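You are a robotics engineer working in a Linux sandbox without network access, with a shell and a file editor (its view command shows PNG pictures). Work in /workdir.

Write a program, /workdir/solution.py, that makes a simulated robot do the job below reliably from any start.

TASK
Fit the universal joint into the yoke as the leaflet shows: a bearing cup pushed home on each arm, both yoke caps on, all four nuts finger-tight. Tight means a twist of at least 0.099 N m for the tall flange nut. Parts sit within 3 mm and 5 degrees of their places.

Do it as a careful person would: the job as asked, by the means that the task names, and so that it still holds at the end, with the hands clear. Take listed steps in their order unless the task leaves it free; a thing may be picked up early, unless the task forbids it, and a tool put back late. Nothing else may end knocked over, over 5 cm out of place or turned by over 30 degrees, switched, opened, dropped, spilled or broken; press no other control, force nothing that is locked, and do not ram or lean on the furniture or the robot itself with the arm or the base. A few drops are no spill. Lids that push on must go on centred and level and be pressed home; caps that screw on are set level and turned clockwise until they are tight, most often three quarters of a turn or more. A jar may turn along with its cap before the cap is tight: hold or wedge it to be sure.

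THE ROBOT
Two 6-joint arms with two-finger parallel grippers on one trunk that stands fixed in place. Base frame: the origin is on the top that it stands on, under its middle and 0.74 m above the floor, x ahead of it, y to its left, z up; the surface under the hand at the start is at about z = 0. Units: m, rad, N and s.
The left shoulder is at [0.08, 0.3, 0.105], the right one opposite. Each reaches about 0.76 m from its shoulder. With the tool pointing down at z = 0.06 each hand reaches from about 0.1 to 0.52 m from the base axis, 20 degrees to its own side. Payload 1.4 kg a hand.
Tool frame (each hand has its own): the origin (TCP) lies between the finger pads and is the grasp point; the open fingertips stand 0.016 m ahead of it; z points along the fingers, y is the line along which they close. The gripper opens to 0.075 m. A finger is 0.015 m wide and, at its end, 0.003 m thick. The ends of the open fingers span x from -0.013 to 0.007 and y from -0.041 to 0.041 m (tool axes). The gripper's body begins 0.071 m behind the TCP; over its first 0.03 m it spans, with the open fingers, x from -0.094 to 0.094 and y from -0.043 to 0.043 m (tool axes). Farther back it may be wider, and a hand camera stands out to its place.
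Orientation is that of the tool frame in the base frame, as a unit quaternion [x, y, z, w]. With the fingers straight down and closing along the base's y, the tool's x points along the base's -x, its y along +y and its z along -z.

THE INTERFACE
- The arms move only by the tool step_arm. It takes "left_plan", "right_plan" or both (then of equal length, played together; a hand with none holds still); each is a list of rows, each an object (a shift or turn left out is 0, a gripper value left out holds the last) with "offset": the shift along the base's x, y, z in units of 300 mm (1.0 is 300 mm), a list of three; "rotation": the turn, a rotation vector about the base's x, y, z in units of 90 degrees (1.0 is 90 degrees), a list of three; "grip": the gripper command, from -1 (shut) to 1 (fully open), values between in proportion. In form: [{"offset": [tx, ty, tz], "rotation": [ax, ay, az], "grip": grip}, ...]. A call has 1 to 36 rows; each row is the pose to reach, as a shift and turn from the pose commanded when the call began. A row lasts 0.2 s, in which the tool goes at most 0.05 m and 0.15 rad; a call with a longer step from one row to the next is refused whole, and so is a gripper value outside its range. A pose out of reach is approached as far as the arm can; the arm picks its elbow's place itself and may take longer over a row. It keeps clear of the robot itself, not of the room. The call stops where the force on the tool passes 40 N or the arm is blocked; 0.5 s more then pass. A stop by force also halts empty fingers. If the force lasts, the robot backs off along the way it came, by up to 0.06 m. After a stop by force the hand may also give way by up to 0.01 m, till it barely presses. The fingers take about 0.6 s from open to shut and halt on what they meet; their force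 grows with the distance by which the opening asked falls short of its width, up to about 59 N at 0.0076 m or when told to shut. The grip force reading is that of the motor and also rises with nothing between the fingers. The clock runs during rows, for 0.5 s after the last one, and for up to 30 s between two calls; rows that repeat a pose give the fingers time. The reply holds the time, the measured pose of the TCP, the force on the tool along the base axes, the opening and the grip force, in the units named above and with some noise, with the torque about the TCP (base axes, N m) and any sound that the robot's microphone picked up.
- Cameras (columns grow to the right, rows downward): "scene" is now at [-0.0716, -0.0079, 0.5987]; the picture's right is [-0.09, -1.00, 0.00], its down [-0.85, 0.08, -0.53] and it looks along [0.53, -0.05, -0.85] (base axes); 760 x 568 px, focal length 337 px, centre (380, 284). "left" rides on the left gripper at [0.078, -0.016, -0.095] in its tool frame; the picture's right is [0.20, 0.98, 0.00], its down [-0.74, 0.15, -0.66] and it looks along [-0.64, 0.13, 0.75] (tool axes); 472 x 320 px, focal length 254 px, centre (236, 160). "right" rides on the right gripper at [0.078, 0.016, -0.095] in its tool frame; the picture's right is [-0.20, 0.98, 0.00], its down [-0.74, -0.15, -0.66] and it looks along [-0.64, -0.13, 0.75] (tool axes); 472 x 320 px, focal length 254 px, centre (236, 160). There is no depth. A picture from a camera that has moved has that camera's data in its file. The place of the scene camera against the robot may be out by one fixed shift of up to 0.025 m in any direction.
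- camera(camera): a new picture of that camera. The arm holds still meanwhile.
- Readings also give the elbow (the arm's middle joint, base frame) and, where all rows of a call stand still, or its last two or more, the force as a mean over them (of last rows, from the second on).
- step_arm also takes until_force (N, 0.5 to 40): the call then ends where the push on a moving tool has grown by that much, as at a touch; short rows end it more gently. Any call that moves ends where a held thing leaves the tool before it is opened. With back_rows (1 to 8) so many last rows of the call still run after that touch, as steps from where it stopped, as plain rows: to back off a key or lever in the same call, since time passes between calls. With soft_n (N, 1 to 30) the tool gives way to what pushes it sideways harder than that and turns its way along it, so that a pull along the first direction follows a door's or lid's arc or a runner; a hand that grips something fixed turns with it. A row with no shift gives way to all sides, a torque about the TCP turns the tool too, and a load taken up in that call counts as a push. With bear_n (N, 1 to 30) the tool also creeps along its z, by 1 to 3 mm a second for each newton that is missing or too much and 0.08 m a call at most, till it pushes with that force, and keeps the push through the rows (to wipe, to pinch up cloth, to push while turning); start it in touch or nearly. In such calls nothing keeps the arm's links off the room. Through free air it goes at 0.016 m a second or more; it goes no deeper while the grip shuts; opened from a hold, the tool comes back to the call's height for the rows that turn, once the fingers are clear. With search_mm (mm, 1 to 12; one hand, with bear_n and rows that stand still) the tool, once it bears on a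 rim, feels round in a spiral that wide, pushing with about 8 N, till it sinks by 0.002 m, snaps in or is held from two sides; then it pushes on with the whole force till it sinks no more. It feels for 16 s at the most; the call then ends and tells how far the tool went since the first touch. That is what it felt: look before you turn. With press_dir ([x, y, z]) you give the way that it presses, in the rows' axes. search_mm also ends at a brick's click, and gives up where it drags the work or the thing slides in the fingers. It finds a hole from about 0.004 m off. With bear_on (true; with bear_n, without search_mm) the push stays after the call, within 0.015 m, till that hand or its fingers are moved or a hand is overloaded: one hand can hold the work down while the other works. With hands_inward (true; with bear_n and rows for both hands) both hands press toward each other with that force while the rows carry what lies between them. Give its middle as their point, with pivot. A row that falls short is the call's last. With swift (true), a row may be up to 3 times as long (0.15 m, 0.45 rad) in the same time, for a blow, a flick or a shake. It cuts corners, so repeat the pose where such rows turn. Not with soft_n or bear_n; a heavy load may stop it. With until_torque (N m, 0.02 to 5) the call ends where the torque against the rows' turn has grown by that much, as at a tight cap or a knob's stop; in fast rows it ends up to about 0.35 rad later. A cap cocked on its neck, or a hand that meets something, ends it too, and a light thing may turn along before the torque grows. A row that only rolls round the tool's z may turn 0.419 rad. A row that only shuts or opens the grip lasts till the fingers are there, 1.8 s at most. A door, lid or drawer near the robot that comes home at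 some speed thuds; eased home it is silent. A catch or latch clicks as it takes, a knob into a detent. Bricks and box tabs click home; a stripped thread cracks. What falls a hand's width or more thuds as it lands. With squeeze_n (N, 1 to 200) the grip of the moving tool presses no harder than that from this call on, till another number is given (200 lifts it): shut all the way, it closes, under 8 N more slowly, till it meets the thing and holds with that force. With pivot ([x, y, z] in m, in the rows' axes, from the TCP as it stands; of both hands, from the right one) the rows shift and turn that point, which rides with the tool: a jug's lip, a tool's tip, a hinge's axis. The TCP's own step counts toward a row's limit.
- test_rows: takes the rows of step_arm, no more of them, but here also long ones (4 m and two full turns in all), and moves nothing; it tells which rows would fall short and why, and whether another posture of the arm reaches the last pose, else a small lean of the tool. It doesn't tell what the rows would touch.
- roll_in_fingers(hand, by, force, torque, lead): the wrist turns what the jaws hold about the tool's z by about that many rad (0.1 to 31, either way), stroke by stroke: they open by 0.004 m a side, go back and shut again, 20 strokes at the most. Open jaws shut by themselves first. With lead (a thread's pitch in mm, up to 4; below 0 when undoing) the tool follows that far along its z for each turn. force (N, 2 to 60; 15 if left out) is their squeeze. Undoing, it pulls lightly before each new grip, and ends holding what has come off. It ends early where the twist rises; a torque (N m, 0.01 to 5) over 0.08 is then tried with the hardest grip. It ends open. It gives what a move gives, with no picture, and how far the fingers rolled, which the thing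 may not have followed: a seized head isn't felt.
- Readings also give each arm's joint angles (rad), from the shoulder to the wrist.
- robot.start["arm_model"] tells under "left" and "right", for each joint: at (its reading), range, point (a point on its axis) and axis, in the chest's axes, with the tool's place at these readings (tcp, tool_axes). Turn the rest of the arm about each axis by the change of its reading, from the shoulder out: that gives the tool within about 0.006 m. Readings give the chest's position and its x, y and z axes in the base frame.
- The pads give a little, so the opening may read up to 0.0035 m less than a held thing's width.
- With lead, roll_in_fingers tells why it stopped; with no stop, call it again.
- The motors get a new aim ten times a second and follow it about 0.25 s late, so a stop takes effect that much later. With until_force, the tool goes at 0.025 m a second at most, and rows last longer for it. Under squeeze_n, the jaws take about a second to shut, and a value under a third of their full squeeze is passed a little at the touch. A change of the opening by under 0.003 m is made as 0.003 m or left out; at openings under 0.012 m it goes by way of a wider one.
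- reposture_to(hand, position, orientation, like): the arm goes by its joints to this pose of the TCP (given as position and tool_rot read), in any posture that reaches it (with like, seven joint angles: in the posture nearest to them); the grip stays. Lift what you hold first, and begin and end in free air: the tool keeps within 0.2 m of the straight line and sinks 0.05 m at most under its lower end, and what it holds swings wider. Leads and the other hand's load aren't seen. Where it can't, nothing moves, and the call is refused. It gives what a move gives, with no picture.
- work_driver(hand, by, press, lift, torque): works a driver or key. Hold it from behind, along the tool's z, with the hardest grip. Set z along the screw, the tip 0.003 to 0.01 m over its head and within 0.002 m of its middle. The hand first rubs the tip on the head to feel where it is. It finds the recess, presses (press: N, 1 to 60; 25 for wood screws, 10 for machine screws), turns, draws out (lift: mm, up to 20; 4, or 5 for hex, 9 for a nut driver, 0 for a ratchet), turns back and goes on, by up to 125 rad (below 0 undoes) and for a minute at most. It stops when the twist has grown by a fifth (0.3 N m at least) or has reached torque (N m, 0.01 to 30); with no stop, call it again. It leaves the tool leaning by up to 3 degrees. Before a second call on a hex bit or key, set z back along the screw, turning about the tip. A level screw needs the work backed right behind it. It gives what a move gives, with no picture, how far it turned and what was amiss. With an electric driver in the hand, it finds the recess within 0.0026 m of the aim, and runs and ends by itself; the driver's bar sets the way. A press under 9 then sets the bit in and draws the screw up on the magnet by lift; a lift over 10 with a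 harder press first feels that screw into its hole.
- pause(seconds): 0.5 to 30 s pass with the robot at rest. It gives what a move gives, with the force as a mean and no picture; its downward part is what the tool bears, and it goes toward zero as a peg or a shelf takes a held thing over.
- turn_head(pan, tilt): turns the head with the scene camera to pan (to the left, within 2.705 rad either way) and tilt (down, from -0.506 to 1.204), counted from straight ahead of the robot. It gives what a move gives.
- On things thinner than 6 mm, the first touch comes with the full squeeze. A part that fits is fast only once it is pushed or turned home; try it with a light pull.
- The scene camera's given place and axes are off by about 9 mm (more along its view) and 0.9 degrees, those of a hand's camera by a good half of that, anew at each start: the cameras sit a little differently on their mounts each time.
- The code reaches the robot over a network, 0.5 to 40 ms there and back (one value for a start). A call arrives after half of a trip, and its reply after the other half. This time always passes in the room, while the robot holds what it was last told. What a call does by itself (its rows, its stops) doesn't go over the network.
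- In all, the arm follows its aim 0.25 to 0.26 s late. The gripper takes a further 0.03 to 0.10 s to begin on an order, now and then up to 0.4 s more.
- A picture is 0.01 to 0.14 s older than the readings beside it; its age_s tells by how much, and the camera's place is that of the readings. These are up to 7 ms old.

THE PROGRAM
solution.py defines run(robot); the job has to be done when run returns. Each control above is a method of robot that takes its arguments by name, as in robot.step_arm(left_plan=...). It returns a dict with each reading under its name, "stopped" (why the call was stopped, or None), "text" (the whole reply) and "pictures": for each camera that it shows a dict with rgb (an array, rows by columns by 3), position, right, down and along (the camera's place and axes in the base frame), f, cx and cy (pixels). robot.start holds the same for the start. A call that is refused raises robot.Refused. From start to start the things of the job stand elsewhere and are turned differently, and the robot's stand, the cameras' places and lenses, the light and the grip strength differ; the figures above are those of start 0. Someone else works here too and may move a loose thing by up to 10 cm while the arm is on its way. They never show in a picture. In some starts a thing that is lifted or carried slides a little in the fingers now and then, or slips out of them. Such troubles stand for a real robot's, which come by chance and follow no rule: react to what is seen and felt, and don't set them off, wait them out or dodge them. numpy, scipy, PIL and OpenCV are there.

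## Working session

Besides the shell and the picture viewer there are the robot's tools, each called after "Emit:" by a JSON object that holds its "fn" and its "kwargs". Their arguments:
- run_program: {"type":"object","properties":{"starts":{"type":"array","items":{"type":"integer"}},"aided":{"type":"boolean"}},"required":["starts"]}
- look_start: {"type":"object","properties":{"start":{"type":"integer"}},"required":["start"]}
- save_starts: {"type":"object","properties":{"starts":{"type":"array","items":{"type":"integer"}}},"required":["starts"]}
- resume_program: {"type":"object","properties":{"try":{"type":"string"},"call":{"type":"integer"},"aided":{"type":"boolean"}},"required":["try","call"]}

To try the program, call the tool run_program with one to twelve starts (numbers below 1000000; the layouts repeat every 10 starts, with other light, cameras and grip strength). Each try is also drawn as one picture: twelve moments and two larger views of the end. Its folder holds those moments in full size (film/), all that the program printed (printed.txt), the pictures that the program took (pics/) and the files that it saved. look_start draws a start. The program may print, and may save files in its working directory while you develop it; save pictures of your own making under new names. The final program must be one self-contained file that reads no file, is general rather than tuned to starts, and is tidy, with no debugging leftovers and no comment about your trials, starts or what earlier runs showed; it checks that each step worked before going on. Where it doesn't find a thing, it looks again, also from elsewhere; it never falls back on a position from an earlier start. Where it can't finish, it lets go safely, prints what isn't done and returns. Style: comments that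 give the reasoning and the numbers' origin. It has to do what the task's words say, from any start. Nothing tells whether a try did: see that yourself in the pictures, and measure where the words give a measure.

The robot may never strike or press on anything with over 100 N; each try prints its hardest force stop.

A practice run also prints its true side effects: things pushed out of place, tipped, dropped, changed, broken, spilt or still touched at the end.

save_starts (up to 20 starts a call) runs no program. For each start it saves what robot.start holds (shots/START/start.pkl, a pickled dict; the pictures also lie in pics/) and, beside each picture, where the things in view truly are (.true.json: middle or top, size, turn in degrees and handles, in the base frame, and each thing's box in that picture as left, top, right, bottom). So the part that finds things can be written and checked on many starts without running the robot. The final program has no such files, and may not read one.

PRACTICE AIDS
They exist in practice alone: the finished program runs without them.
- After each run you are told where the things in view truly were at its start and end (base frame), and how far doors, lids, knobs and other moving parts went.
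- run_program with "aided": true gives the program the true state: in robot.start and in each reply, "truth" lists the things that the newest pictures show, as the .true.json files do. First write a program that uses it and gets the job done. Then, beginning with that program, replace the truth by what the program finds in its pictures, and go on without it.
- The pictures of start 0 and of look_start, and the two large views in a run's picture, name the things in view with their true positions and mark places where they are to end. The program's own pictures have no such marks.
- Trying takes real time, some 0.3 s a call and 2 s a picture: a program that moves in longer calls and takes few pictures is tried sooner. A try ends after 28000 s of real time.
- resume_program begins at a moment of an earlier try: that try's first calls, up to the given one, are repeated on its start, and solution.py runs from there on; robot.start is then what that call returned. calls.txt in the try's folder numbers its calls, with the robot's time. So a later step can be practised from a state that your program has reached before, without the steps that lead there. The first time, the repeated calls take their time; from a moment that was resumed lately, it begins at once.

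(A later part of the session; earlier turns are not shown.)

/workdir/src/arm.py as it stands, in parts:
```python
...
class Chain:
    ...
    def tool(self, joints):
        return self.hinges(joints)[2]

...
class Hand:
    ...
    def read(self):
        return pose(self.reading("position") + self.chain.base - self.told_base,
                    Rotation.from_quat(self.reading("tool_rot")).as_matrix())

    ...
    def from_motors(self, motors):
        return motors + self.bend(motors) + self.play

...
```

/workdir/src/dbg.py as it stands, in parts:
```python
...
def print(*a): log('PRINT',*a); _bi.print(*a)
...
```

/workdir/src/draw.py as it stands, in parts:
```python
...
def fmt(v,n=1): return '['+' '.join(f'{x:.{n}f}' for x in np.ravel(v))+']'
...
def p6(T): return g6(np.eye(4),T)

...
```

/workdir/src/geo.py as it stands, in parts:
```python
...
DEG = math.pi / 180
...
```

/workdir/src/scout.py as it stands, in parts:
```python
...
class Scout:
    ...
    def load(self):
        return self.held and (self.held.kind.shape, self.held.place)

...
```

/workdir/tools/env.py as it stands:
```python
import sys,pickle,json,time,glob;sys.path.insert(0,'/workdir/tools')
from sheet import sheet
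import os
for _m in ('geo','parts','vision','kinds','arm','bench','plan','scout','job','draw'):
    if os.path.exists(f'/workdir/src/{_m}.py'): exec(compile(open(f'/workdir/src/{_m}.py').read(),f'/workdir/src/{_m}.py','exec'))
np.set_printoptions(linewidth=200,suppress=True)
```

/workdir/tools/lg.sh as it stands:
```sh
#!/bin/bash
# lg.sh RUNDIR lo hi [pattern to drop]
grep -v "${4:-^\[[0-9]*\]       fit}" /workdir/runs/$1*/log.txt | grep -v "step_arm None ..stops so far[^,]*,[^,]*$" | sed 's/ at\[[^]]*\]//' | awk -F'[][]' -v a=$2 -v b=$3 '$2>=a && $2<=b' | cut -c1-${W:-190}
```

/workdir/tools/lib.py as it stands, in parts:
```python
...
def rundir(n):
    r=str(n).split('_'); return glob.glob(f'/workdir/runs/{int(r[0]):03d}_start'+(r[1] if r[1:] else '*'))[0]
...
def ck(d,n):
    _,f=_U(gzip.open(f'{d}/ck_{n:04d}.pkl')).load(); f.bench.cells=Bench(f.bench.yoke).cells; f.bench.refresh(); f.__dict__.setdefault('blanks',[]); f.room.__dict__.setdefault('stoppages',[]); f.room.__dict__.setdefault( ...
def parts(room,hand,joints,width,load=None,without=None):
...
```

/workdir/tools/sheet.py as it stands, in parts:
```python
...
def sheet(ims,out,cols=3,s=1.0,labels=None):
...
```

```bash
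cd /workdir; cat > tools/t64.py <<'E'
exec(open('/workdir/tools/lib.py').read())
d=rundir(sys.argv[1]); last=None
for p in sorted(glob.glob(d+'/p0*.pkl')+glob.glob(d+'/p1*.pkl')):
    m=pickle.load(open(p,'rb'))
    for t in m['truth'] or []:
        if sys.argv[2] in t['name']:
            v=(tuple(t['centre']),t['yaw'])
            if v!=last: print(p[-8:-4],m['side'],t)
            last=v; seen=p[-8:-4]
    if last and 'seen' in dir() and len(sys.argv)>3 and seen==p[-8:-4]: print(seen,end=' ')
E
python3 tools/t64.py 39_21 leaflet x; python3 -c "
import json;print([t['name'] for t in json.load(open('/workdir/shots/21/pics/000_scene.true.json'))['things']] if 0 else open('/workdir/shots/21/pics/000_scene.true.json').read()[:1500])"
```

```text
0007 left {'name': 'universal joint leaflet', 'centre': [0.493, 0.064, 0.133], 'size': [0.42, 0.193, 0.265], 'yaw': -58.0, 'tilt': 0, 'foot_top_z': [0.0, 0.265]}
0007 0010 0012 0014 0016 0018 0020 0023 0025 0027 0031 0034 0036 0038 0040 0042 0044 0046 0048 0055 0057 0061 0064 0066 right {'name': 'universal joint leaflet', 'centre': [0.494, 0.064, 0.133], 'size': [0.42, 0.193, 0.265], 'yaw': -58.0, 'tilt': 0, 'foot_top_z': [0.0, 0.265]}
0066 0068 0070 0072 0075 0077 0079 0083 0085 0092 0094 right {'name': 'universal joint leaflet', 'centre': [0.494, 0.064, 0.133], 'size': [0.42, 0.193, 0.265], 'yaw': -59.0, 'tilt': 0, 'foot_top_z': [0.0, 0.265]}
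0094 0096 0098 0100 0104 0106 0108 0110 right {'name': 'universal joint leaflet', 'centre': [0.494, 0.065, 0.133], 'size': [0.42, 0.193, 0.265], 'yaw': -59.0, 'tilt': 0, 'foot_top_z': [0.0, 0.265]}
0110 0112 0114 0116 0118 0120 0122 0124 0126 0128 0130 0136 0139 0147 0149 0151 0155 0158 0160 0162 0166 0168 0175 0177 0179 0181 0183 0185 0189 0191 0193 0195 0197 0199 0201 0203 0205 0207 0209 0216 0219 0226 0228 0230 0233 0235 0237 0241 0243 0255 left {'name': 'universal joint leaflet', 'centre': [0.496, 0.063, 0.133], 'size': [0.42, 0.193, 0.265], 'yaw': -59.0, 'tilt': 0, 'foot_top_z': [0.0, 0.265]}
0255 0257 0259 0263 0266 0268 0270 0272 0274 0276 0278 0280 0282 0284 0291 0294 0302 0304 0307 right {'name': 'carburetor leaflet', 'centre': [0.994, -0.378, 0.133], 'size': [0.42, 0.193, 0.265], 'yaw': -45.0, 'tilt': 0, 'foot_top_z': [0.0, 0.265]}
0307 0311 right {'name': 'universal joint leaflet', 'centre': [0.496, 0.063, 0.133], 'size': [0.42, 0.193, 0.265], 'yaw': -59.0, 'tilt': 0, 'foot_top_z': [0.0, 0.265]}
0311 0313 0316 0318 0320 0322 0326 0328 0330 0332 0334 0336 0338 0340 0342 0349 0353 0361 0363 0365 0367 0370 0372 0374 0376 0378 0382 0384 0386 0388 0390 0392 0394 0396 0398 0400 0406 0409 0411 0413 0417 0419 0421 0423 0425 0427 0429 0431 0433 0439 0442 0449 0451 0453 0456 0458 0460 0462 0464 0466 0472 0476 0483 0490 0497 0504 0511 0518 0525 0532 0539 0546 0553 0560 0567 0570 right {'name': 'carburetor leaflet', 'centre': [0.994, -0.378, 0.133], 'size': [0.42, 0.193, 0.265], 'yaw': -45.0, 'tilt': 0, 'foot_top_z': [0.0, 0.265]}
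0570 0572 right {'name': 'universal joint leaflet', 'centre': [0.496, 0.063, 0.133], 'size': [0.42, 0.193, 0.265], 'yaw': -59.0, 'tilt': 0, 'foot_top_z': [0.0, 0.265]}
0572 right {'name': 'carburetor leaflet', 'centre': [0.994, -0.378, 0.133], 'size': [0.42, 0.193, 0.265], 'yaw': -45.0, 'tilt': 0, 'foot_top_z': [0.0, 0.265]}
0572 0574 right {'name': 'universal joint leaflet', 'centre': [0.496, 0.063, 0.133], 'size': [0.42, 0.193, 0.265], 'yaw': -59.0, 'tilt': 0, 'foot_top_z': [0.0, 0.265]}
0574 right {'name': 'carburetor leaflet', 'centre': [0.994, -0.378, 0.133], 'size': [0.42, 0.193, 0.265], 'yaw': -45.0, 'tilt': 0, 'foot_top_z': [0.0, 0.265]}
0574 0576 right {'name': 'universal joint leaflet', 'centre': [0.496, 0.063, 0.133], 'size': [0.42, 0.193, 0.265], 'yaw': -59.0, 'tilt': 0, 'foot_top_z': [0.0, 0.265]}
0576 right {'name': 'carburetor leaflet', 'centre': [0.994, -0.378, 0.133], 'size': [0.42, 0.193, 0.265], 'yaw': -45.0, 'tilt': 0, 'foot_top_z': [0.0, 0.265]}
0576 0578 right {'name': 'universal joint leaflet', 'centre': [0.496, 0.063, 0.133], 'size': [0.42, 0.193, 0.265], 'yaw': -59.0, 'tilt': 0, 'foot_top_z': [0.0, 0.265]}
0578 right {'name': 'carburetor leaflet', 'centre': [0.994, -0.378, 0.133], 'size': [0.42, 0.193, 0.265], 'yaw': -45.0, 'tilt': 0, 'foot_top_z': [0.0, 0.265]}
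0578 0580 right {'name': 'universal joint leaflet', 'centre': [0.496, 0.063, 0.133], 'size': [0.42, 0.193, 0.265], 'yaw': -59.0, 'tilt': 0, 'foot_top_z': [0.0, 0.265]}
0580 right {'name': 'carburetor leaflet', 'centre': [0.994, -0.378, 0.133], 'size': [0.42, 0.193, 0.265], 'yaw': -45.0, 'tilt': 0, 'foot_top_z': [0.0, 0.265]}
0580 0583 right {'name': 'universal joint leaflet', 'centre': [0.496, 0.063, 0.133], 'size': [0.42, 0.193, 0.265], 'yaw': -59.0, 'tilt': 0, 'foot_top_z': [0.0, 0.265]}
0583 right {'name': 'carburetor leaflet', 'centre': [0.994, -0.378, 0.133], 'size': [0.42, 0.193, 0.265], 'yaw': -45.0, 'tilt': 0, 'foot_top_z': [0.0, 0.265]}
0583 0585 right {'name': 'universal joint leaflet', 'centre': [0.496, 0.063, 0.133], 'size': [0.42, 0.193, 0.265], 'yaw': -59.0, 'tilt': 0, 'foot_top_z': [0.0, 0.265]}
0585 0587 0589 0591 0593 0595 0601 0605 0612 0619 0626 0633 0640 0647 0654 0661 0668 0675 0682 0689 0696 0703 0706 0708 0712 0715 0717 0719 0721 0724 0726 0728 0730 0732 0734 0736 0738 0744 0748 0755 0762 0769 0776 0783 0790 0797 0804 0811 0818 0825 0832 0839 0846 0849 0851 0855 0858 0861 0863 0867 0869 0871 0873 0877 0879 0882 0884 0889 0891 0893 0895 0898 0900 0902 0905 0907 0919 0921 0923 0925 0927 0929 0931 0938 0940 0944 0947 0949 0954 0956 0960 0962 0967 0969 0971 0973 0977 0979 0981 0983 0987 0989 0991 0994 0998 1000 1002 1009 1011 1013 1015 1021 1023 1025 1030 1032 1034 1038 1040 1045 right {'name': 'universal joint leaflet', 'centre': [0.498, 0.066, 0.133], 'size': [0.42, 0.193, 0.265], 'yaw': -60.0, 'tilt': 0, 'foot_top_z': [0.0, 0.265]}
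1045 1047 1049 1054 1056 1058 1061 1063 1065 1067 1069 1071 1073 1079 1084 1091 1098 1105 1112 1119 1126 1133 1140 1147 1154 1161 1168 1175 1178 1180 {"time_s": 0.0, "things": [{"name": "new joint spider", "centre": [0.214, 0.04, 0.012], "size": [0.077, 0.077, 0.024], "yaw": 157.0, "tilt": 0, "foot_top_z": [0.0, 0.024], "box": [283, 284, 328, 327]}, {"name": "bearing cup", "centre": [0.359, -0.176, 0.022], "size": [0.027, 0.027, 0.017], "yaw": -50.0, "tilt": 90, "foot_top_z": [0.008, 0.035], "box": [393, 204, 407, 220]}, {"name": "bearing cup", "centre": [0.395, -0.219, 0.022], "size": [0.027, 0.027, 0.017], "yaw": -50.0, "tilt": 90, "foot_top_z": [0.008, 0.035], "box": [408, 186, 422, 202]}, {"name": "bearing cup", "centre": [0.431, -0.262, 0.022], "size": [0.027, 0.027, 0.017], "yaw": -50.0, "tilt": 90, "foot_top_z": [0.008, 0.035], "box": [423, 170, 436, 185]}, {"name": "bearing cup", "centre": [0.467, -0.305, 0.022], "size": [0.027, 0.027, 0.017], "yaw": -50.0, "tilt": 90, "foot_top_z": [0.008, 0.035], "box": [436, 154, 449, 169]}, {"name": "yoke cap", "centre": [0.116, 0.001, 0.01], "size": [0.066, 0.016, 0.019], "yaw": -12.0, "tilt": 0, "foot_top_z": [0.0, 0.019], "box": [335, 331, 346, 375]}, {"name": "yoke cap", "centre": [0.106, -0.17, 0.01], "size": [0.066, 0.016, 0.019], "yaw": -39.0, "tilt": 0, "foot_top_z": [0.0, 0.019], "box": [429, 311, 452, 352]}, {"name": "tall flange nut", "centre": [0.183, -0.212, 0.007], "size": [0.016, 0.016, 0.013], "yaw": 79.0, "tilt": 0, "foot_top_z": [0.0, 0.013], "box": [443, 282, 452, 293]}, {"name": "tall flange nut", "centre": [0.305, -0.409, 0.007], "size": [0.016, 0.016, 0.01
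```

```bash
cd /workdir; W=200 tools/lg.sh 039_start21 0 1200 | grep "travel.*left\|> calib\|> park" | head -40; cat > tools/t65.py <<'E'
exec(open('/workdir/tools/lib.py').read())
for r in sys.argv[1:]:
    d=rundir(r); n=sorted(glob.glob(d+'/ck_*'))[-1][-8:-4]; f=ck(d,int(n))
    for h in f.hands:
        h.play=np.zeros(6); q=h.from_motors(h.home); print(r,h.side,fmt(q/DEG,0),p6(h.chain.tool(q)),fmt(parts(f.room,h,q,0.075)[0],0))
E
python3 tools/t65.py 39_21 39_20 39_23 39_25 35_12 35_16 33_14 33_19; ls runs/039_start21/film
```

```text
[5] > calibrate left t=8.5 real=13
[5] > park t=8.5 real=13
[6]    travel ->  (0.8s) left miss[0.2 2.0 0.2 0.1 -0.5 -0.4] q=[-45 30 77 65 41 -32] w=75.0 g=0.1 F=[-4.8, 4.0, -2.1] M=[0.01, -0.05, -0.03]
[9]    travel ->  (0.4s) left miss[-0.7 -1.6 -2.2 0.3 0.8 0.4] q=[-86 -4 126 22 -21 86] w=75.0 g=0.2 F=[0.0, -3.9, 1.7] M=[0.11, 0.03, 0.03]
[11]    travel ->  (0.1s) left miss[-1.3 -1.2 1.8 0.2 -0.1 -0.3] q=[-87 24 69 79 -24 57] w=75.0 g=0.1 F=[1.0, 5.3, -3.0] M=[-0.02, 0.04, -0.04]
[13]    travel ->  (0.2s) left miss[1.7 1.5 -0.4 0.6 0.1 -0.3] q=[-53 -3 123 24 22 -86] w=75.0 g=0.0 F=[0.8, -2.9, 1.0] M=[0.04, 0.0, 0.01]
[15]    travel ->  (0.1s) left miss[-1.4 -0.9 1.4 -0.7 0.3 -0.1] q=[-68 12 82 65 1 -88] w=75.0 g=0.1 F=[-0.9, 4.3, -3.5] M=[-0.07, 0.02, -0.07]
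[17]    travel ->  (0.1s) left miss[0.6 0.8 -1.1 0.3 0.3 0.1] q=[-76 -6 123 27 -16 -111] w=75.0 g=0.0 F=[1.3, -3.5, 1.2] M=[0.01, 0.01, -0.05]
[19]    travel ->  (0.3s) left miss[1.7 -0.9 0.3 0.0 -0.4 0.4] q=[-52 6 111 63 -0 -93] w=75.0 g=0.1 F=[-2.5, 2.4, -1.3] M=[-0.01, -0.05, 0.02]
[22]    travel ->  (0.1s) left miss[-1.8 0.6 -0.5 0.1 0.7 -0.0] q=[-77 9 110 67 -39 -100] w=48.1 g=0.0 F=[-0.3, 2.5, -0.3] M=[0.0, 0.04, -0.03]
[33]    travel ->  (3.1s) left miss[-0.4 7.9 -0.8 1.7 0.6 0.5] q=[-65 13 99 32 16 19] w=33.1 g=49.3 F=[0.0, 0.0, -1.2] M=[0.04, -0.01, 0.03]
[54]    travel ->  (0.2s) left miss[0.1 0.5 -0.7 0.1 -0.0 0.1] q=[-59 15 91 44 20 1] w=75.0 g=0.1 F=[-3.0, 4.4, -2.4] M=[-0.02, -0.08, 0.03]
[56]    travel ->  (0.1s) left miss[-3.3 0.3 0.8 -0.4 0.2 -0.4] q=[-49 37 80 22 13 -99] w=75.0 g=0.1 F=[-3.3, 3.7, -0.5] M=[0.0, 0.01, -0.04]
[57] > calibrate right t=108.1 real=120
[57] > park t=108.1 real=121
[59]    travel ->  (1.4s) left miss[3.0 -1.1 -0.1 -0.8 -0.9 0.0] q=[-10 4 100 79 2 -12] w=75.0 g=0.1 F=[-1.2, -1.1, 2.5] M=[0.04, -0.15, -0.05]
[248] > park t=460.2 real=538
[254]    travel ->  (0.8s) left miss[-0.2 0.4 -0.5 -0.1 0.5 0.1] q=[-82 -5 127 57 -9 99] w=41.0 g=0.1 F=[0.4, -3.0, 0.0] M=[0.01, 0.04, 0.06]
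[265]    travel ->  (0.6s) left miss[-1.3 1.8 -1.7 0.6 -0.1 -0.1] q=[-52 32 76 70 10 -96] w=25.5 g=49.2 F=[3.1, -2.8, 0.5] M=[0.04, 0.01, -0.03]
[290]    travel ->  (0.3s) left miss[0.3 0.4 -0.4 0.1 0.1 0.3] q=[-49 20 85 60 20 -75] w=75.0 g=0.0 F=[0.3, -0.4, -0.1] M=[0.04, -0.04, 0.04]
[293]    travel ->  (0.3s) left miss[0.9 1.0 0.2 0.3 -0.4 0.2] q=[-50 15 106 27 22 -35] w=0.0 g=38.7 F=[-1.8, 2.8, -0.5] M=[0.0, -0.04, 0.05]
[301]    travel ->  (0.3s) left miss[0.3 0.0 0.4 -0.0 0.1 0.0] q=[-49 20 85 60 20 -75] w=74.5 g=0.1 F=[-4.3, 5.0, -2.7] M=[-0.05, -0.04, -0.01]
[303]    travel ->  (0.2s) left miss[1.0 1.0 -2.2 0.6 -0.1 0.3] q=[-57 -0 126 45 22 -62] w=74.5 g=0.2 F=[1.9, -2.6, 1.0] M=[0.04, -0.01, 0.02]
[304] > park t=559.1 real=657
[305]    travel ->  (0.5s) left miss[-1.7 -1.6 2.5 -0.5 0.4 -0.8] q=[-11 4 99 80 2 -12] w=74.5 g=0.0 F=[-3.5, 0.4, -1.5] M=[-0.02, 0.03, -0.02]
[855] > park t=1509.8 real=1417
[857]    travel ->  (0.1s) left miss[-1.7 0.4 -0.0 0.4 0.5 0.5] q=[1 -26 129 49 10 18] w=74.5 g=0.1 F=[1.8, -1.1, 0.9] M=[0.0, 0.03, 0.06]
[858] > park t=1519.4 real=1426
[859]    travel ->  (0.1s) left miss[2.9 -0.6 -1.4 -0.7 -0.7 -0.5] q=[-10 4 100 79 2 -11] w=74.5 g=0.1 F=[-3.4, 1.1, -2.0] M=[-0.07, -0.01, -0.05]
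[879] > park t=1584.2 real=1497
[881]    travel ->  (0.7s) left miss[-1.8 1.2 1.7 0.5 -0.3 0.2] q=[-40 28 91 60 42 -26] w=74.5 g=0.1 F=[-5.2, 3.2, -1.2] M=[-0.09, -0.02, -0.02]
[883]    travel ->  (0.1s) left miss[-0.5 0.3 1.0 -0.3 0.8 0.0] q=[-40 29 86 49 38 -25] w=74.5 g=0.1 F=[1.9, 0.2, 1.7] M=[0.01, 0.04, 0.04]
[886] > park t=1612.1 real=1520
[887]    travel ->  (1.7s) left miss[1.3 -2.1 -1.5 0.1 -0.3 -0.1] q=[-11 4 99 80 0 -13] w=74.5 g=0.1 F=[0.4, -0.9, 0.6] M=[-0.05, -0.01, 0.03]
[912] > park t=1705.5 real=1626
[918]    travel ->  (0.9s) left miss[1.5 -1.0 -0.2 0.2 -0.4 -0.1] q=[-54 20 114 52 39 -82] w=29.5 g=0.0 F=[-2.1, 1.5, 0.7] M=[0.05, -0.03, -0.03]
[937]    travel ->  (1.9s) left miss[-1.7 -0.1 0.5 -0.2 0.6 -0.3] q=[-42 38 76 45 38 -55] w=74.7 g=0.0 F=[2.6, -2.6, 0.5] M=[-0.01, 0.08, 0.0]
[939]    travel ->  (0.1s) left miss[1.3 -1.1 0.6 0.0 -0.3 -0.5] q=[-43 38 77 32 28 -77] w=74.7 g=0.0 F=[3.7, -2.5, 1.2] M=[0.03, 0.03, -0.05]
[943]    travel ->  (1.3s) left miss[1.7 -2.0 1.3 -0.1 -0.0 0.6] q=[-61 -4 129 36 17 -87] w=74.7 g=0.1 F=[-2.1, 2.5, -1.2] M=[-0.06, 0.01, 0.03]
[944] > park t=1774.1 real=1692
39_21 right [-30 25 73 80 -2 0] [345.5 -482.3 130.6 46.9 170.9 1.8] [113 131 512 466 450 411 241 225 633 666 204 115]
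39_21 left [-10 4 100 80 1 -12] [289.8 237.4 129.6 2.8 -176.1 0.7] [12 -18 511 292 283 288 441 491 180 145 126 86]
39_20 right [-31 24 74 82 -2 -3] [355.5 -475.1 131.0 42.8 174.1 2.5] [87 132 548 459 450 410 224 209 634 667 188 101]
39_20 left [1 -8 73 87 0 -0] [311.4 296.1 292.9 -0.9 151.7 -0.4] [23 28 548 382 364 264 540 572 266 205 193 82]
39_23 right [-41 24 74 83 -3 1] [311.4 -526.2 131.2 -64.5 -167.7 -4.4] [113 132 528 476 462 422 220 212 652 686 191 99]
39_23 left [-10 -10 74 87 2 -10] [297.7 227.6 295.0 0.5 151.8 -10.0] [19 14 528 354 334 265 499 531 264 209 197 97]
39_25 right [-21 25 74 84 1 3] [356.1 -426.6 129.4 -37.0 -173.5 0.2] [93 124 536 434 433 400 239 210 602 647 190 96]
39_25 left [-1 25 73 80 -0 -2] [384.5 285.4 127.7 -2.1 177.9 0.1] [111 107 537 390 389 362 534 581 253 221 200 116]
35_12 right [-21 25 73 82 -3 2] [369.2 -405.7 130.3 34.6 175.7 4.4] [104 91 542 438 437 399 242 215 605 646 194 105]
35_12 left [1 25 72 81 1 -3] [376.9 312.2 130.0 -5.8 178.7 -1.3] [57 23 543 387 385 366 532 578 251 217 196 106]
35_16 right [-59 1 103 76 1 -64] [144.1 -548.7 128.5 7.3 -179.0 0.3] [88 141 526 433 411 337 122 165 609 638 143 140]
35_16 left [-0 25 73 79 -1 -0] [379.9 288.3 128.1 -0.4 177.2 1.3] [-23 -24 526 389 388 363 534 581 252 219 198 109]
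33_14 right [-10 25 73 81 0 0] [388.2 -349.3 128.8 15.0 178.9 -0.5] [42 36 522 417 416 381 254 220 572 619 199 108]
33_14 left [-0 25 77 81 -2 1] [388.9 311.0 113.9 -2.9 -176.8 -3.3] [82 45 522 382 380 365 531 578 241 207 186 101]
33_19 right [-40 25 73 79 0 1] [314.8 -547.2 126.5 61.4 166.2 -1.6] [83 131 552 478 462 424 227 222 651 685 201 115]
33_19 left [-0 24 74 82 -2 -0] [389.6 276.5 131.4 0.1 179.8 2.4] [25 20 551 384 381 361 531 577 246 211 190 98]
00_0s.png
01_93s.png
02_175s.png
03_339s.png
04_530s.png
05_885s.png
06_1094s.png
07_1476s.png
08_1612s.png
09_1964s.png
10_2133s.png
11_2423s.png
```

View /workdir/runs/039_start21/film.png

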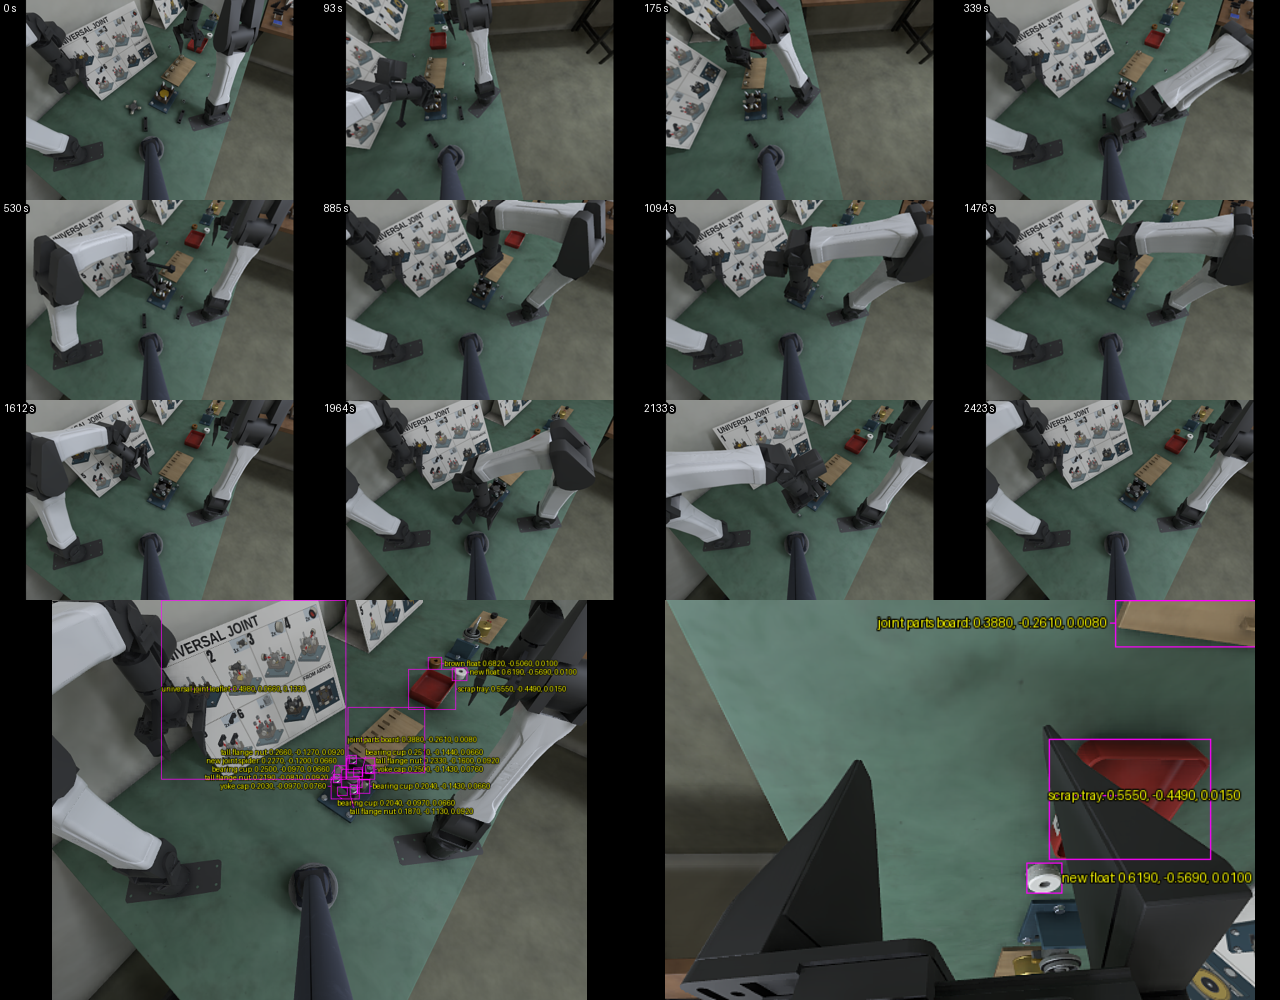

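```bash
cd /workdir; W=220 tools/lg.sh 039_start21 442 454 | cut -c1-220; echo; W=220 tools/lg.sh 039_start23 404 445 | grep -v "open_to" | cut -c1-220
```

```text
[443]    glide ->  (0.0s) miss[0.4 -0.6 -1.2 -0.2 -0.0 0.2] w=0.0 g=36.1 F=[-3.4, -0.5, -0.7] M=[-0.06, -0.04, -0.01]
[444]    glide ->  (0.0s) miss[2.2 0.9 0.2 -0.0 -0.5 0.1] w=0.0 g=36.5 F=[2.0, 2.1, 0.8] M=[-0.09, 0.01, -0.03]
[445]    glide ->  (0.0s) miss[-0.9 0.6 -1.0 -0.0 -0.0 0.6] w=0.0 g=36.3 F=[-3.1, -2.3, -0.8] M=[-0.03, 0.0, 0.03]
[446]    glide ->  (0.0s) miss[0.2 0.2 0.2 -0.0 -0.1 0.1] w=0.0 g=35.6 F=[-0.4, -0.5, -2.1] M=[0.03, -0.03, -0.01]
[446] > pick t=816.0 real=889
[446]    find nut [227.8 -234.3 0.0] -> nut[177.9 -221.2 6.5 0.0 0.0 47.3] truth [1 1 0] y79.0 t0 (0.0s) 
[446]    pick nut[177.9 -221.2 6.5 0.0 0.0 47.3] truth [1 1 0] y79.0 t0 -> Choice(inf right w=0.013000000000000001 short=None grasp[0.0 0.0 13.5 0.0 180.0 0.0])
[446]    shove nut[177.9 -221.2 6.5 0.0 0.0 47.3] truth [1 1 0] y79.0 t0 Choice(inf right w=0.013000000000000001 short=None grasp[0.0 0.0 13.5 0.0 180.0 0.0]) -> Choice(inf right w=0.013000000000000001 short=None grasp[0
[446] PRINT Working on the first nut: there is no way to take the nut.
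[446] > pick t=816.0 real=889
[446]    find nut [177.9 -221.2 0.0] -> nut[297.1 -419.3 6.5 0.0 0.0 46.6] truth [4 2 0] y-99.0 t0 (0.0s) 
[446]    pick nut[297.1 -419.3 6.5 0.0 0.0 46.6] truth [4 2 0] y-99.0 t0 -> Choice(0.7 right w=0.013000000000000001 short=None grasp[0.6 -1.1 14.5 85.6 148.2 -7.5])
[447]    open_to 0.0270 ->  (0.0s) w=27.0 g=0.1 F=[-0.5, -0.7, -1.5] M=[0.05, -0.05, -0.03]
[448]    travel ->  (0.2s) right miss[-0.9 -0.1 -0.4 0.4 -0.4 0.4] q=[-23 3 117 50 -2 -10] w=27.0 g=0.1 F=[-2.8, 0.5, -1.1] M=[0.04, -0.04, -0.01]
[449] > confirm  nut[297.1 -419.3 6.5 0.0 0.0 46.6] truth [4 2 0] y-99.0 t0 t=822.5 real=893
[449]    identify  [297.1 -419.3 6.5] -> nut[296.9 -420.1 6.5 0.0 0.0 49.9] truth [4 2 0] y-99.0 t0 (4.1s) 
[449]       locate merit 1.41
[449]    relocate -> [296.9 -420.1 5.8 -0.2 0.1 47.7] (0.1s) truth [4 2 1] y-99.0 t0
[450]    glide ->  (0.0s) miss[-0.6 0.7 0.9 0.2 0.3 -0.3] w=27.0 g=0.2 F=[-0.2, -0.5, 0.5] M=[0.05, 0.01, -0.02]
[451]       locate merit 1.42
[451]    relocate -> [297.4 -419.4 5.4 -0.5 0.3 49.9] (0.2s) truth [4 2 2] y-99.0 t0
[452]    glide ->  (0.0s) miss[0.5 0.9 -0.3 0.1 0.2 -0.2] w=27.0 g=0.1 F=[-1.3, 0.0, 1.3] M=[0.05, 0.0, -0.01]
[453]       locate merit 1.41
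[453]    relocate -> [297.7 -419.2 5.6 -0.6 0.2 49.5] (0.2s) truth [3 2 1] y-99.0 t0
[454]    open_to 0 ->  (0.0s) w=12.2 g=27.6 F=[-0.5, -0.2, 0.3] M=[-0.01, 0.03, -0.03]

[404]    travel ->  (0.1s) right miss[-1.3 -2.1 0.1 0.2 -0.6 0.2] q=[81 18 97 47 -17 86] w=75.0 g=0.0 F=[-0.3, -3.7, -0.6] M=[-0.03, 0.05, 0.09]
[405] > take_in  [20.5 143.4 8.0] 1.0000 t=765.1 real=875
[405]    identify  [31.9 152.6 8.0] 1.0000 -> cap[26.8 148.2 9.5 0.0 0.0 77.5] truth [-1 -0 1] y-102.0 t0 (3.8s) 
[405] < take_in 
[405]    find cap [217.1 -202.8 -0.0] -> cap[26.8 148.2 9.5 0.0 0.0 77.5] truth [-1 -0 1] y-102.0 t0 (4.4s) 
[405]    pick cap[26.8 148.2 9.5 0.0 0.0 77.5] truth [-1 -0 1] y-102.0 t0 -> Choice(inf right w=0.016 short=None grasp[0.0 0.0 18.3 0.0 180.0 0.0])
[405]    shove cap[26.8 148.2 9.5 0.0 0.0 77.5] truth [-1 -0 1] y-102.0 t0 Choice(inf right w=0.016 short=None grasp[0.0 0.0 18.3 0.0 180.0 0.0]) -> Choice(4.2 right w=None short=[-0.05795555 -0.01552914  0.        ]  pl
[405] > shove cap[26.8 148.2 9.5 0.0 0.0 77.5] truth [-1 -0 1] y-102.0 t0 Choice(4.2 right w=None short=[-0.05795555 -0.01552914  0.        ]  place[65.2 150.5 19.2 43.2 -161.1 -43.2]) t=765.1 real=884
[407]    travel ->  (0.2s) right miss[-0.4 -1.7 1.2 -0.6 0.1 -0.7] q=[78 30 89 38 -19 53] w=0.0 g=44.4 F=[-1.1, -5.2, -0.1] M=[-0.04, 0.0, -0.03]
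[409]     step_arm None ["right hand out of reach, approached as far as the arm can: row 1 (row 1: the arm would meet the robot's body; short by 0.008 m and 0.0 rad)"]
[409]    glide -> out of reach (0.0s) miss[-0.4 -1.7 36.2 -0.6 0.1 -0.7] w=0.0 g=44.0 F=[-1.1, -4.8, -0.1] M=[-0.05, -0.04, -0.06]
[410]    glide ->  (0.0s) miss[1.5 2.2 -2.2 0.2 -0.1 -0.0] w=0.0 g=43.5 F=[-1.0, -3.7, -2.7] M=[-0.01, -0.07, -0.04]
[410] > pick t=780.7 real=892
[410] > visit [330.4 -11.6 8.0] t=780.7 real=892
[412]    travel ->  (0.2s) right miss[-1.8 0.9 2.9 0.6 -0.1 0.5] q=[37 11 100 51 -11 58] w=75.0 g=0.1 F=[3.8, 3.7, -0.3] M=[-0.03, 0.04, 0.01]
[413] > take_in  [330.4 -11.6 8.0] 1.0000 t=786.6 real=895
[413]    identify  [330.4 -11.6 8.0] 1.0000 ->  (4.7s) 
[413] < take_in 
[413] > visit [222.4 -131.7 8.0] t=786.6 real=903
[414]    travel ->  (0.2s) right miss[0.9 1.6 -1.5 0.4 -0.1 -0.7] q=[53 6 112 62 -0 -26] w=75.0 g=0.0 F=[3.6, 3.4, -0.3] M=[0.04, 0.06, -0.02]
[415] > take_in  [222.4 -131.7 8.0] 0.9930 t=797.0 real=908
[415]    identify  [223.2 -132.6 8.0] 0.9930 ->  (1.8s) 
[415] < take_in 
[415] > rescan [-31.2 132.7 0.0] t=797.0 real=911
[417] > visit [24.8 141.7 8.0] t=800.9 real=913
[418]    travel ->  (0.2s) right miss[0.5 -0.2 1.3 -0.2 -0.4 0.5] q=[80 19 95 48 -17 85] w=75.0 g=0.1 F=[-0.5, -3.6, -0.8] M=[0.01, -0.08, -0.01]
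[419] > take_in  [24.8 141.7 8.0] 0.9860 t=807.7 real=917
[419]    identify  [30.3 152.9 8.0] 0.9860 -> cap[25.7 148.2 9.5 0.0 0.0 77.7] truth [0 -0 1] y-102.0 t0 (3.8s) 
[419] < take_in 
[419]    find cap [-31.2 132.7 0.0] -> cap[25.7 148.2 9.5 0.0 0.0 77.7] truth [0 -0 1] y-102.0 t0 (12.7s) 
[419]    pick cap[25.7 148.2 9.5 0.0 0.0 77.7] truth [0 -0 1] y-102.0 t0 -> Choice(inf right w=0.016 short=None grasp[0.0 0.0 18.3 0.0 180.0 0.0])
[419]    shove cap[25.7 148.2 9.5 0.0 0.0 77.7] truth [0 -0 1] y-102.0 t0 Choice(inf right w=0.016 short=None grasp[0.0 0.0 18.3 0.0 180.0 0.0]) -> Choice(4.2 right w=None short=[ 0.04242641 -0.04242641  0.        ]  pla
[419] > shove cap[25.7 148.2 9.5 0.0 0.0 77.7] truth [0 -0 1] y-102.0 t0 Choice(4.2 right w=None short=[ 0.04242641 -0.04242641  0.        ]  place[-8.8 173.3 21.5 -24.6 158.5 24.6]) t=807.7 real=928
[421]    travel ->  (0.3s) right miss[0.4 1.0 0.8 0.4 0.4 0.4] q=[98 35 75 52 17 78] w=0.0 g=43.7 F=[0.9, -6.1, -1.5] M=[0.0, 0.08, 0.03]
[423]    glide ->  (0.0s) miss[0.6 -1.1 2.1 -0.3 0.1 0.1] w=0.0 g=43.5 F=[-0.5, 3.7, 6.9] M=[-0.13, 0.04, 0.05]
[424]    glide ->  (0.0s) miss[-2.0 5.1 1.3 1.5 0.8 -0.3] w=0.0 g=43.5 F=[-1.9, 4.9, 2.0] M=[-0.03, -0.02, 0.0]
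[425]    glide ->  (0.0s) miss[-0.4 1.1 0.8 0.6 0.4 -0.0] w=0.0 g=44.1 F=[0.9, -5.9, 1.2] M=[0.06, 0.08, 0.05]
[426]    glide ->  (0.0s) miss[1.1 -0.7 -3.0 -0.5 -0.0 -0.2] w=0.0 g=43.8 F=[0.6, 0.6, -1.9] M=[0.05, 0.01, -0.02]
[426] > pick t=829.7 real=938
[426] > visit [76.0 104.0 8.0] t=829.7 real=938
[429]    travel ->  (0.3s) right miss[1.6 -1.2 0.3 -0.1 0.1 0.1] q=[80 35 72 73 -0 80] w=74.8 g=0.1 F=[-1.5, -5.4, -1.3] M=[0.02, -0.03, 0.06]
[430] > take_in  [76.0 104.0 8.0] 1.0000 t=834.4 real=942
[430]    identify  [55.9 130.4 8.0] 1.0000 -> cap[50.0 128.1 9.5 0.0 0.0 68.8] truth [-1 1 1] y-111.0 t0 (3.2s) 
[430] < take_in 
[430]    find cap [68.2 105.8 0.0] -> cap[50.0 128.1 9.5 0.0 0.0 68.8] truth [-1 1 1] y-111.0 t0 (3.9s) 
[430]    pick cap[50.0 128.1 9.5 0.0 0.0 68.8] truth [-1 1 1] y-111.0 t0 -> Choice(inf right w=0.016 short=None grasp[0.0 0.0 18.3 0.0 180.0 0.0])
[430]    shove cap[50.0 128.1 9.5 0.0 0.0 68.8] truth [-1 1 1] y-111.0 t0 Choice(inf right w=0.016 short=None grasp[0.0 0.0 18.3 0.0 180.0 0.0]) -> Choice(inf right w=0.016 short=None grasp[0.0 0.0 18.3 0.0 180.0 0.0]) (
[430] PRINT Working on the second cap: there is no way to take the cap.
[430] > pick t=834.4 real=948
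[430] > visit [60.0 120.0 8.0] t=834.4 real=948
[431]    travel ->  (0.1s) right miss[-0.1 1.0 -1.6 -0.8 0.0 -0.4] q=[74 17 98 50 -19 80] w=74.8 g=0.0 F=[0.3, 3.7, 0.6] M=[-0.02, -0.08, 0.0]
[432] > take_in  [60.0 120.0 8.0] 1.0000 t=842.4 real=952
[432]    identify  [54.4 133.1 8.0] 1.0000 -> cap[50.7 127.9 9.5 0.0 0.0 68.6] truth [-2 1 1] y-111.0 t0 (3.4s) 
[432] < take_in 
[432]    find cap [50.0 128.1 0.0] -> cap[50.7 127.9 9.5 0.0 0.0 68.6] truth [-2 1 1] y-111.0 t0 (4.0s) 
[432]    pick cap[50.7 127.9 9.5 0.0 0.0 68.6] truth [-2 1 1] y-111.0 t0 -> Choice(inf right w=0.016 short=None grasp[0.0 0.0 18.3 0.0 180.0 0.0])
[432]    shove cap[50.7 127.9 9.5 0.0 0.0 68.6] truth [-2 1 1] y-111.0 t0 Choice(inf right w=0.016 short=None grasp[0.0 0.0 18.3 0.0 180.0 0.0]) -> Choice(3.7 right w=None short=[ 0.05196152 -0.03        0.        ]  pla
[432] > shove cap[50.7 127.9 9.5 0.0 0.0 68.6] truth [-2 1 1] y-111.0 t0 Choice(3.7 right w=None short=[ 0.05196152 -0.03        0.        ]  place[24.3 136.9 21.5 -144.3 63.7 17.7]) t=842.4 real=959
[434]    travel ->  (6.4s) right miss[-1.2 -3.4 0.2 -0.6 0.4 0.0] q=[97 26 90 40 -0 -35] w=0.0 g=39.9 F=[0.3, -1.2, 0.6] M=[-0.08, 0.05, -0.04]
[436]    glide ->  (0.0s) miss[-0.2 1.0 1.1 0.2 -0.0 -0.2] w=0.0 g=40.2 F=[-0.6, -1.2, 5.0] M=[-0.07, 0.08, 0.04]
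[437]    glide ->  (0.0s) miss[-0.8 5.2 0.7 1.0 0.0 -0.0] w=0.0 g=40.1 F=[-0.7, 4.6, 0.6] M=[-0.08, -0.04, -0.03]
[438]    glide ->  (0.0s) miss[0.9 3.6 0.6 0.8 -0.2 0.2] w=0.0 g=40.5 F=[0.5, -4.9, -1.1] M=[0.02, 0.06, 0.02]
[439]    glide ->  (0.0s) miss[0.3 2.5 -1.8 0.3 -0.3 0.2] w=0.0 g=40.5 F=[-0.6, 0.1, -2.5] M=[0.04, 0.05, -0.01]
[439] > pick t=871.6 real=979
[439] > visit [108.0 88.0 8.0] t=871.6 real=979
[442]    travel ->  (0.3s) right miss[-1.2 -0.5 -1.8 0.2 -0.1 0.1] q=[82 25 86 57 -9 -37] w=75.0 g=0.2 F=[-0.1, 0.7, 2.1] M=[0.01, -0.07, -0.01]
[443] > take_in  [108.0 88.0 8.0] 1.0000 t=876.1 real=982
[443]    identify  [85.1 119.2 8.0] 1.0000 -> cap[88.9 111.1 9.5 0.0 0.0 73.2] truth [-1 0 1] y-106.0 t0 (3.5s) 
[443] < take_in 
[443]    find cap [102.6 97.9 0.0] -> cap[88.9 111.1 9.5 0.0 0.0 73.2] truth [-1 0 1] y-106.0 t0 (4.2s) 
[443]    pick cap[88.9 111.1 9.5 0.0 0.0 73.2] truth [-1 0 1] y-106.0 t0 -> Choice(1.7 right w=0.066 short=None grasp[-0.0 -4.1 11.3 -116.4 116.4 20.5])
[444]    travel ->  (0.1s) right miss[-0.0 -0.2 1.0 -0.2 -0.3 -0.5] q=[83 34 75 68 -19 -79] w=75.0 g=0.1 F=[-0.8, -5.8, -0.9] M=[0.03, -0.05, -0.03]
[445] > confirm  cap[88.9 111.1 9.5 0.0 0.0 73.2] truth [-1 0 1] y-106.0 t0 t=882.5 real=989
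[445]    identify  [88.9 111.1 9.5] -> cap[87.2 110.5 9.5 0.0 0.0 74.2] truth [1 1 1] y-106.0 t0 (3.5s) 
[445]       locate merit 1.72
[445]    relocate -> [87.2 110.5 13.0 0.7 -0.1 74.2] (0.1s) truth [1 1 -3] y-106.0 t0
```

```bash
cd /workdir; ls runs/039_start20/pics | grep scene | head -40; ls runs/039_start20/pics | wc -l; ls runs/039_start21/pics | tail -3;  python3 - <<'E'
exec(open('/workdir/tools/lib.py').read())
ims=[cv2.resize(cv2.imread(f'/workdir/runs/{r}')[130:500,300:750,::-1],None,fx=1.7,fy=1.7,interpolation=0) for r in ('039_start20/m1164.png','039_start21/m0863.png')]
sheet(ims,'/workdir/v/a.png',2,1,['20','21'])
E
```

```text
000_scene.json
000_scene.png
002_scene.json
002_scene.png
004_scene.json
004_scene.png
1230_scene.json
1230_scene.png
1240_scene.json
1240_scene.png
1250_scene.json
1250_scene.png
1265_scene.json
1265_scene.png
1275_scene.json
1275_scene.png
1287_scene.json
1287_scene.png
1298_scene.json
1298_scene.png
1310_scene.json
1310_scene.png
451_scene.json
451_scene.png
587_scene.json
587_scene.png
597_scene.json
597_scene.png
900
996_left.png
998_scene.json
998_scene.png
```

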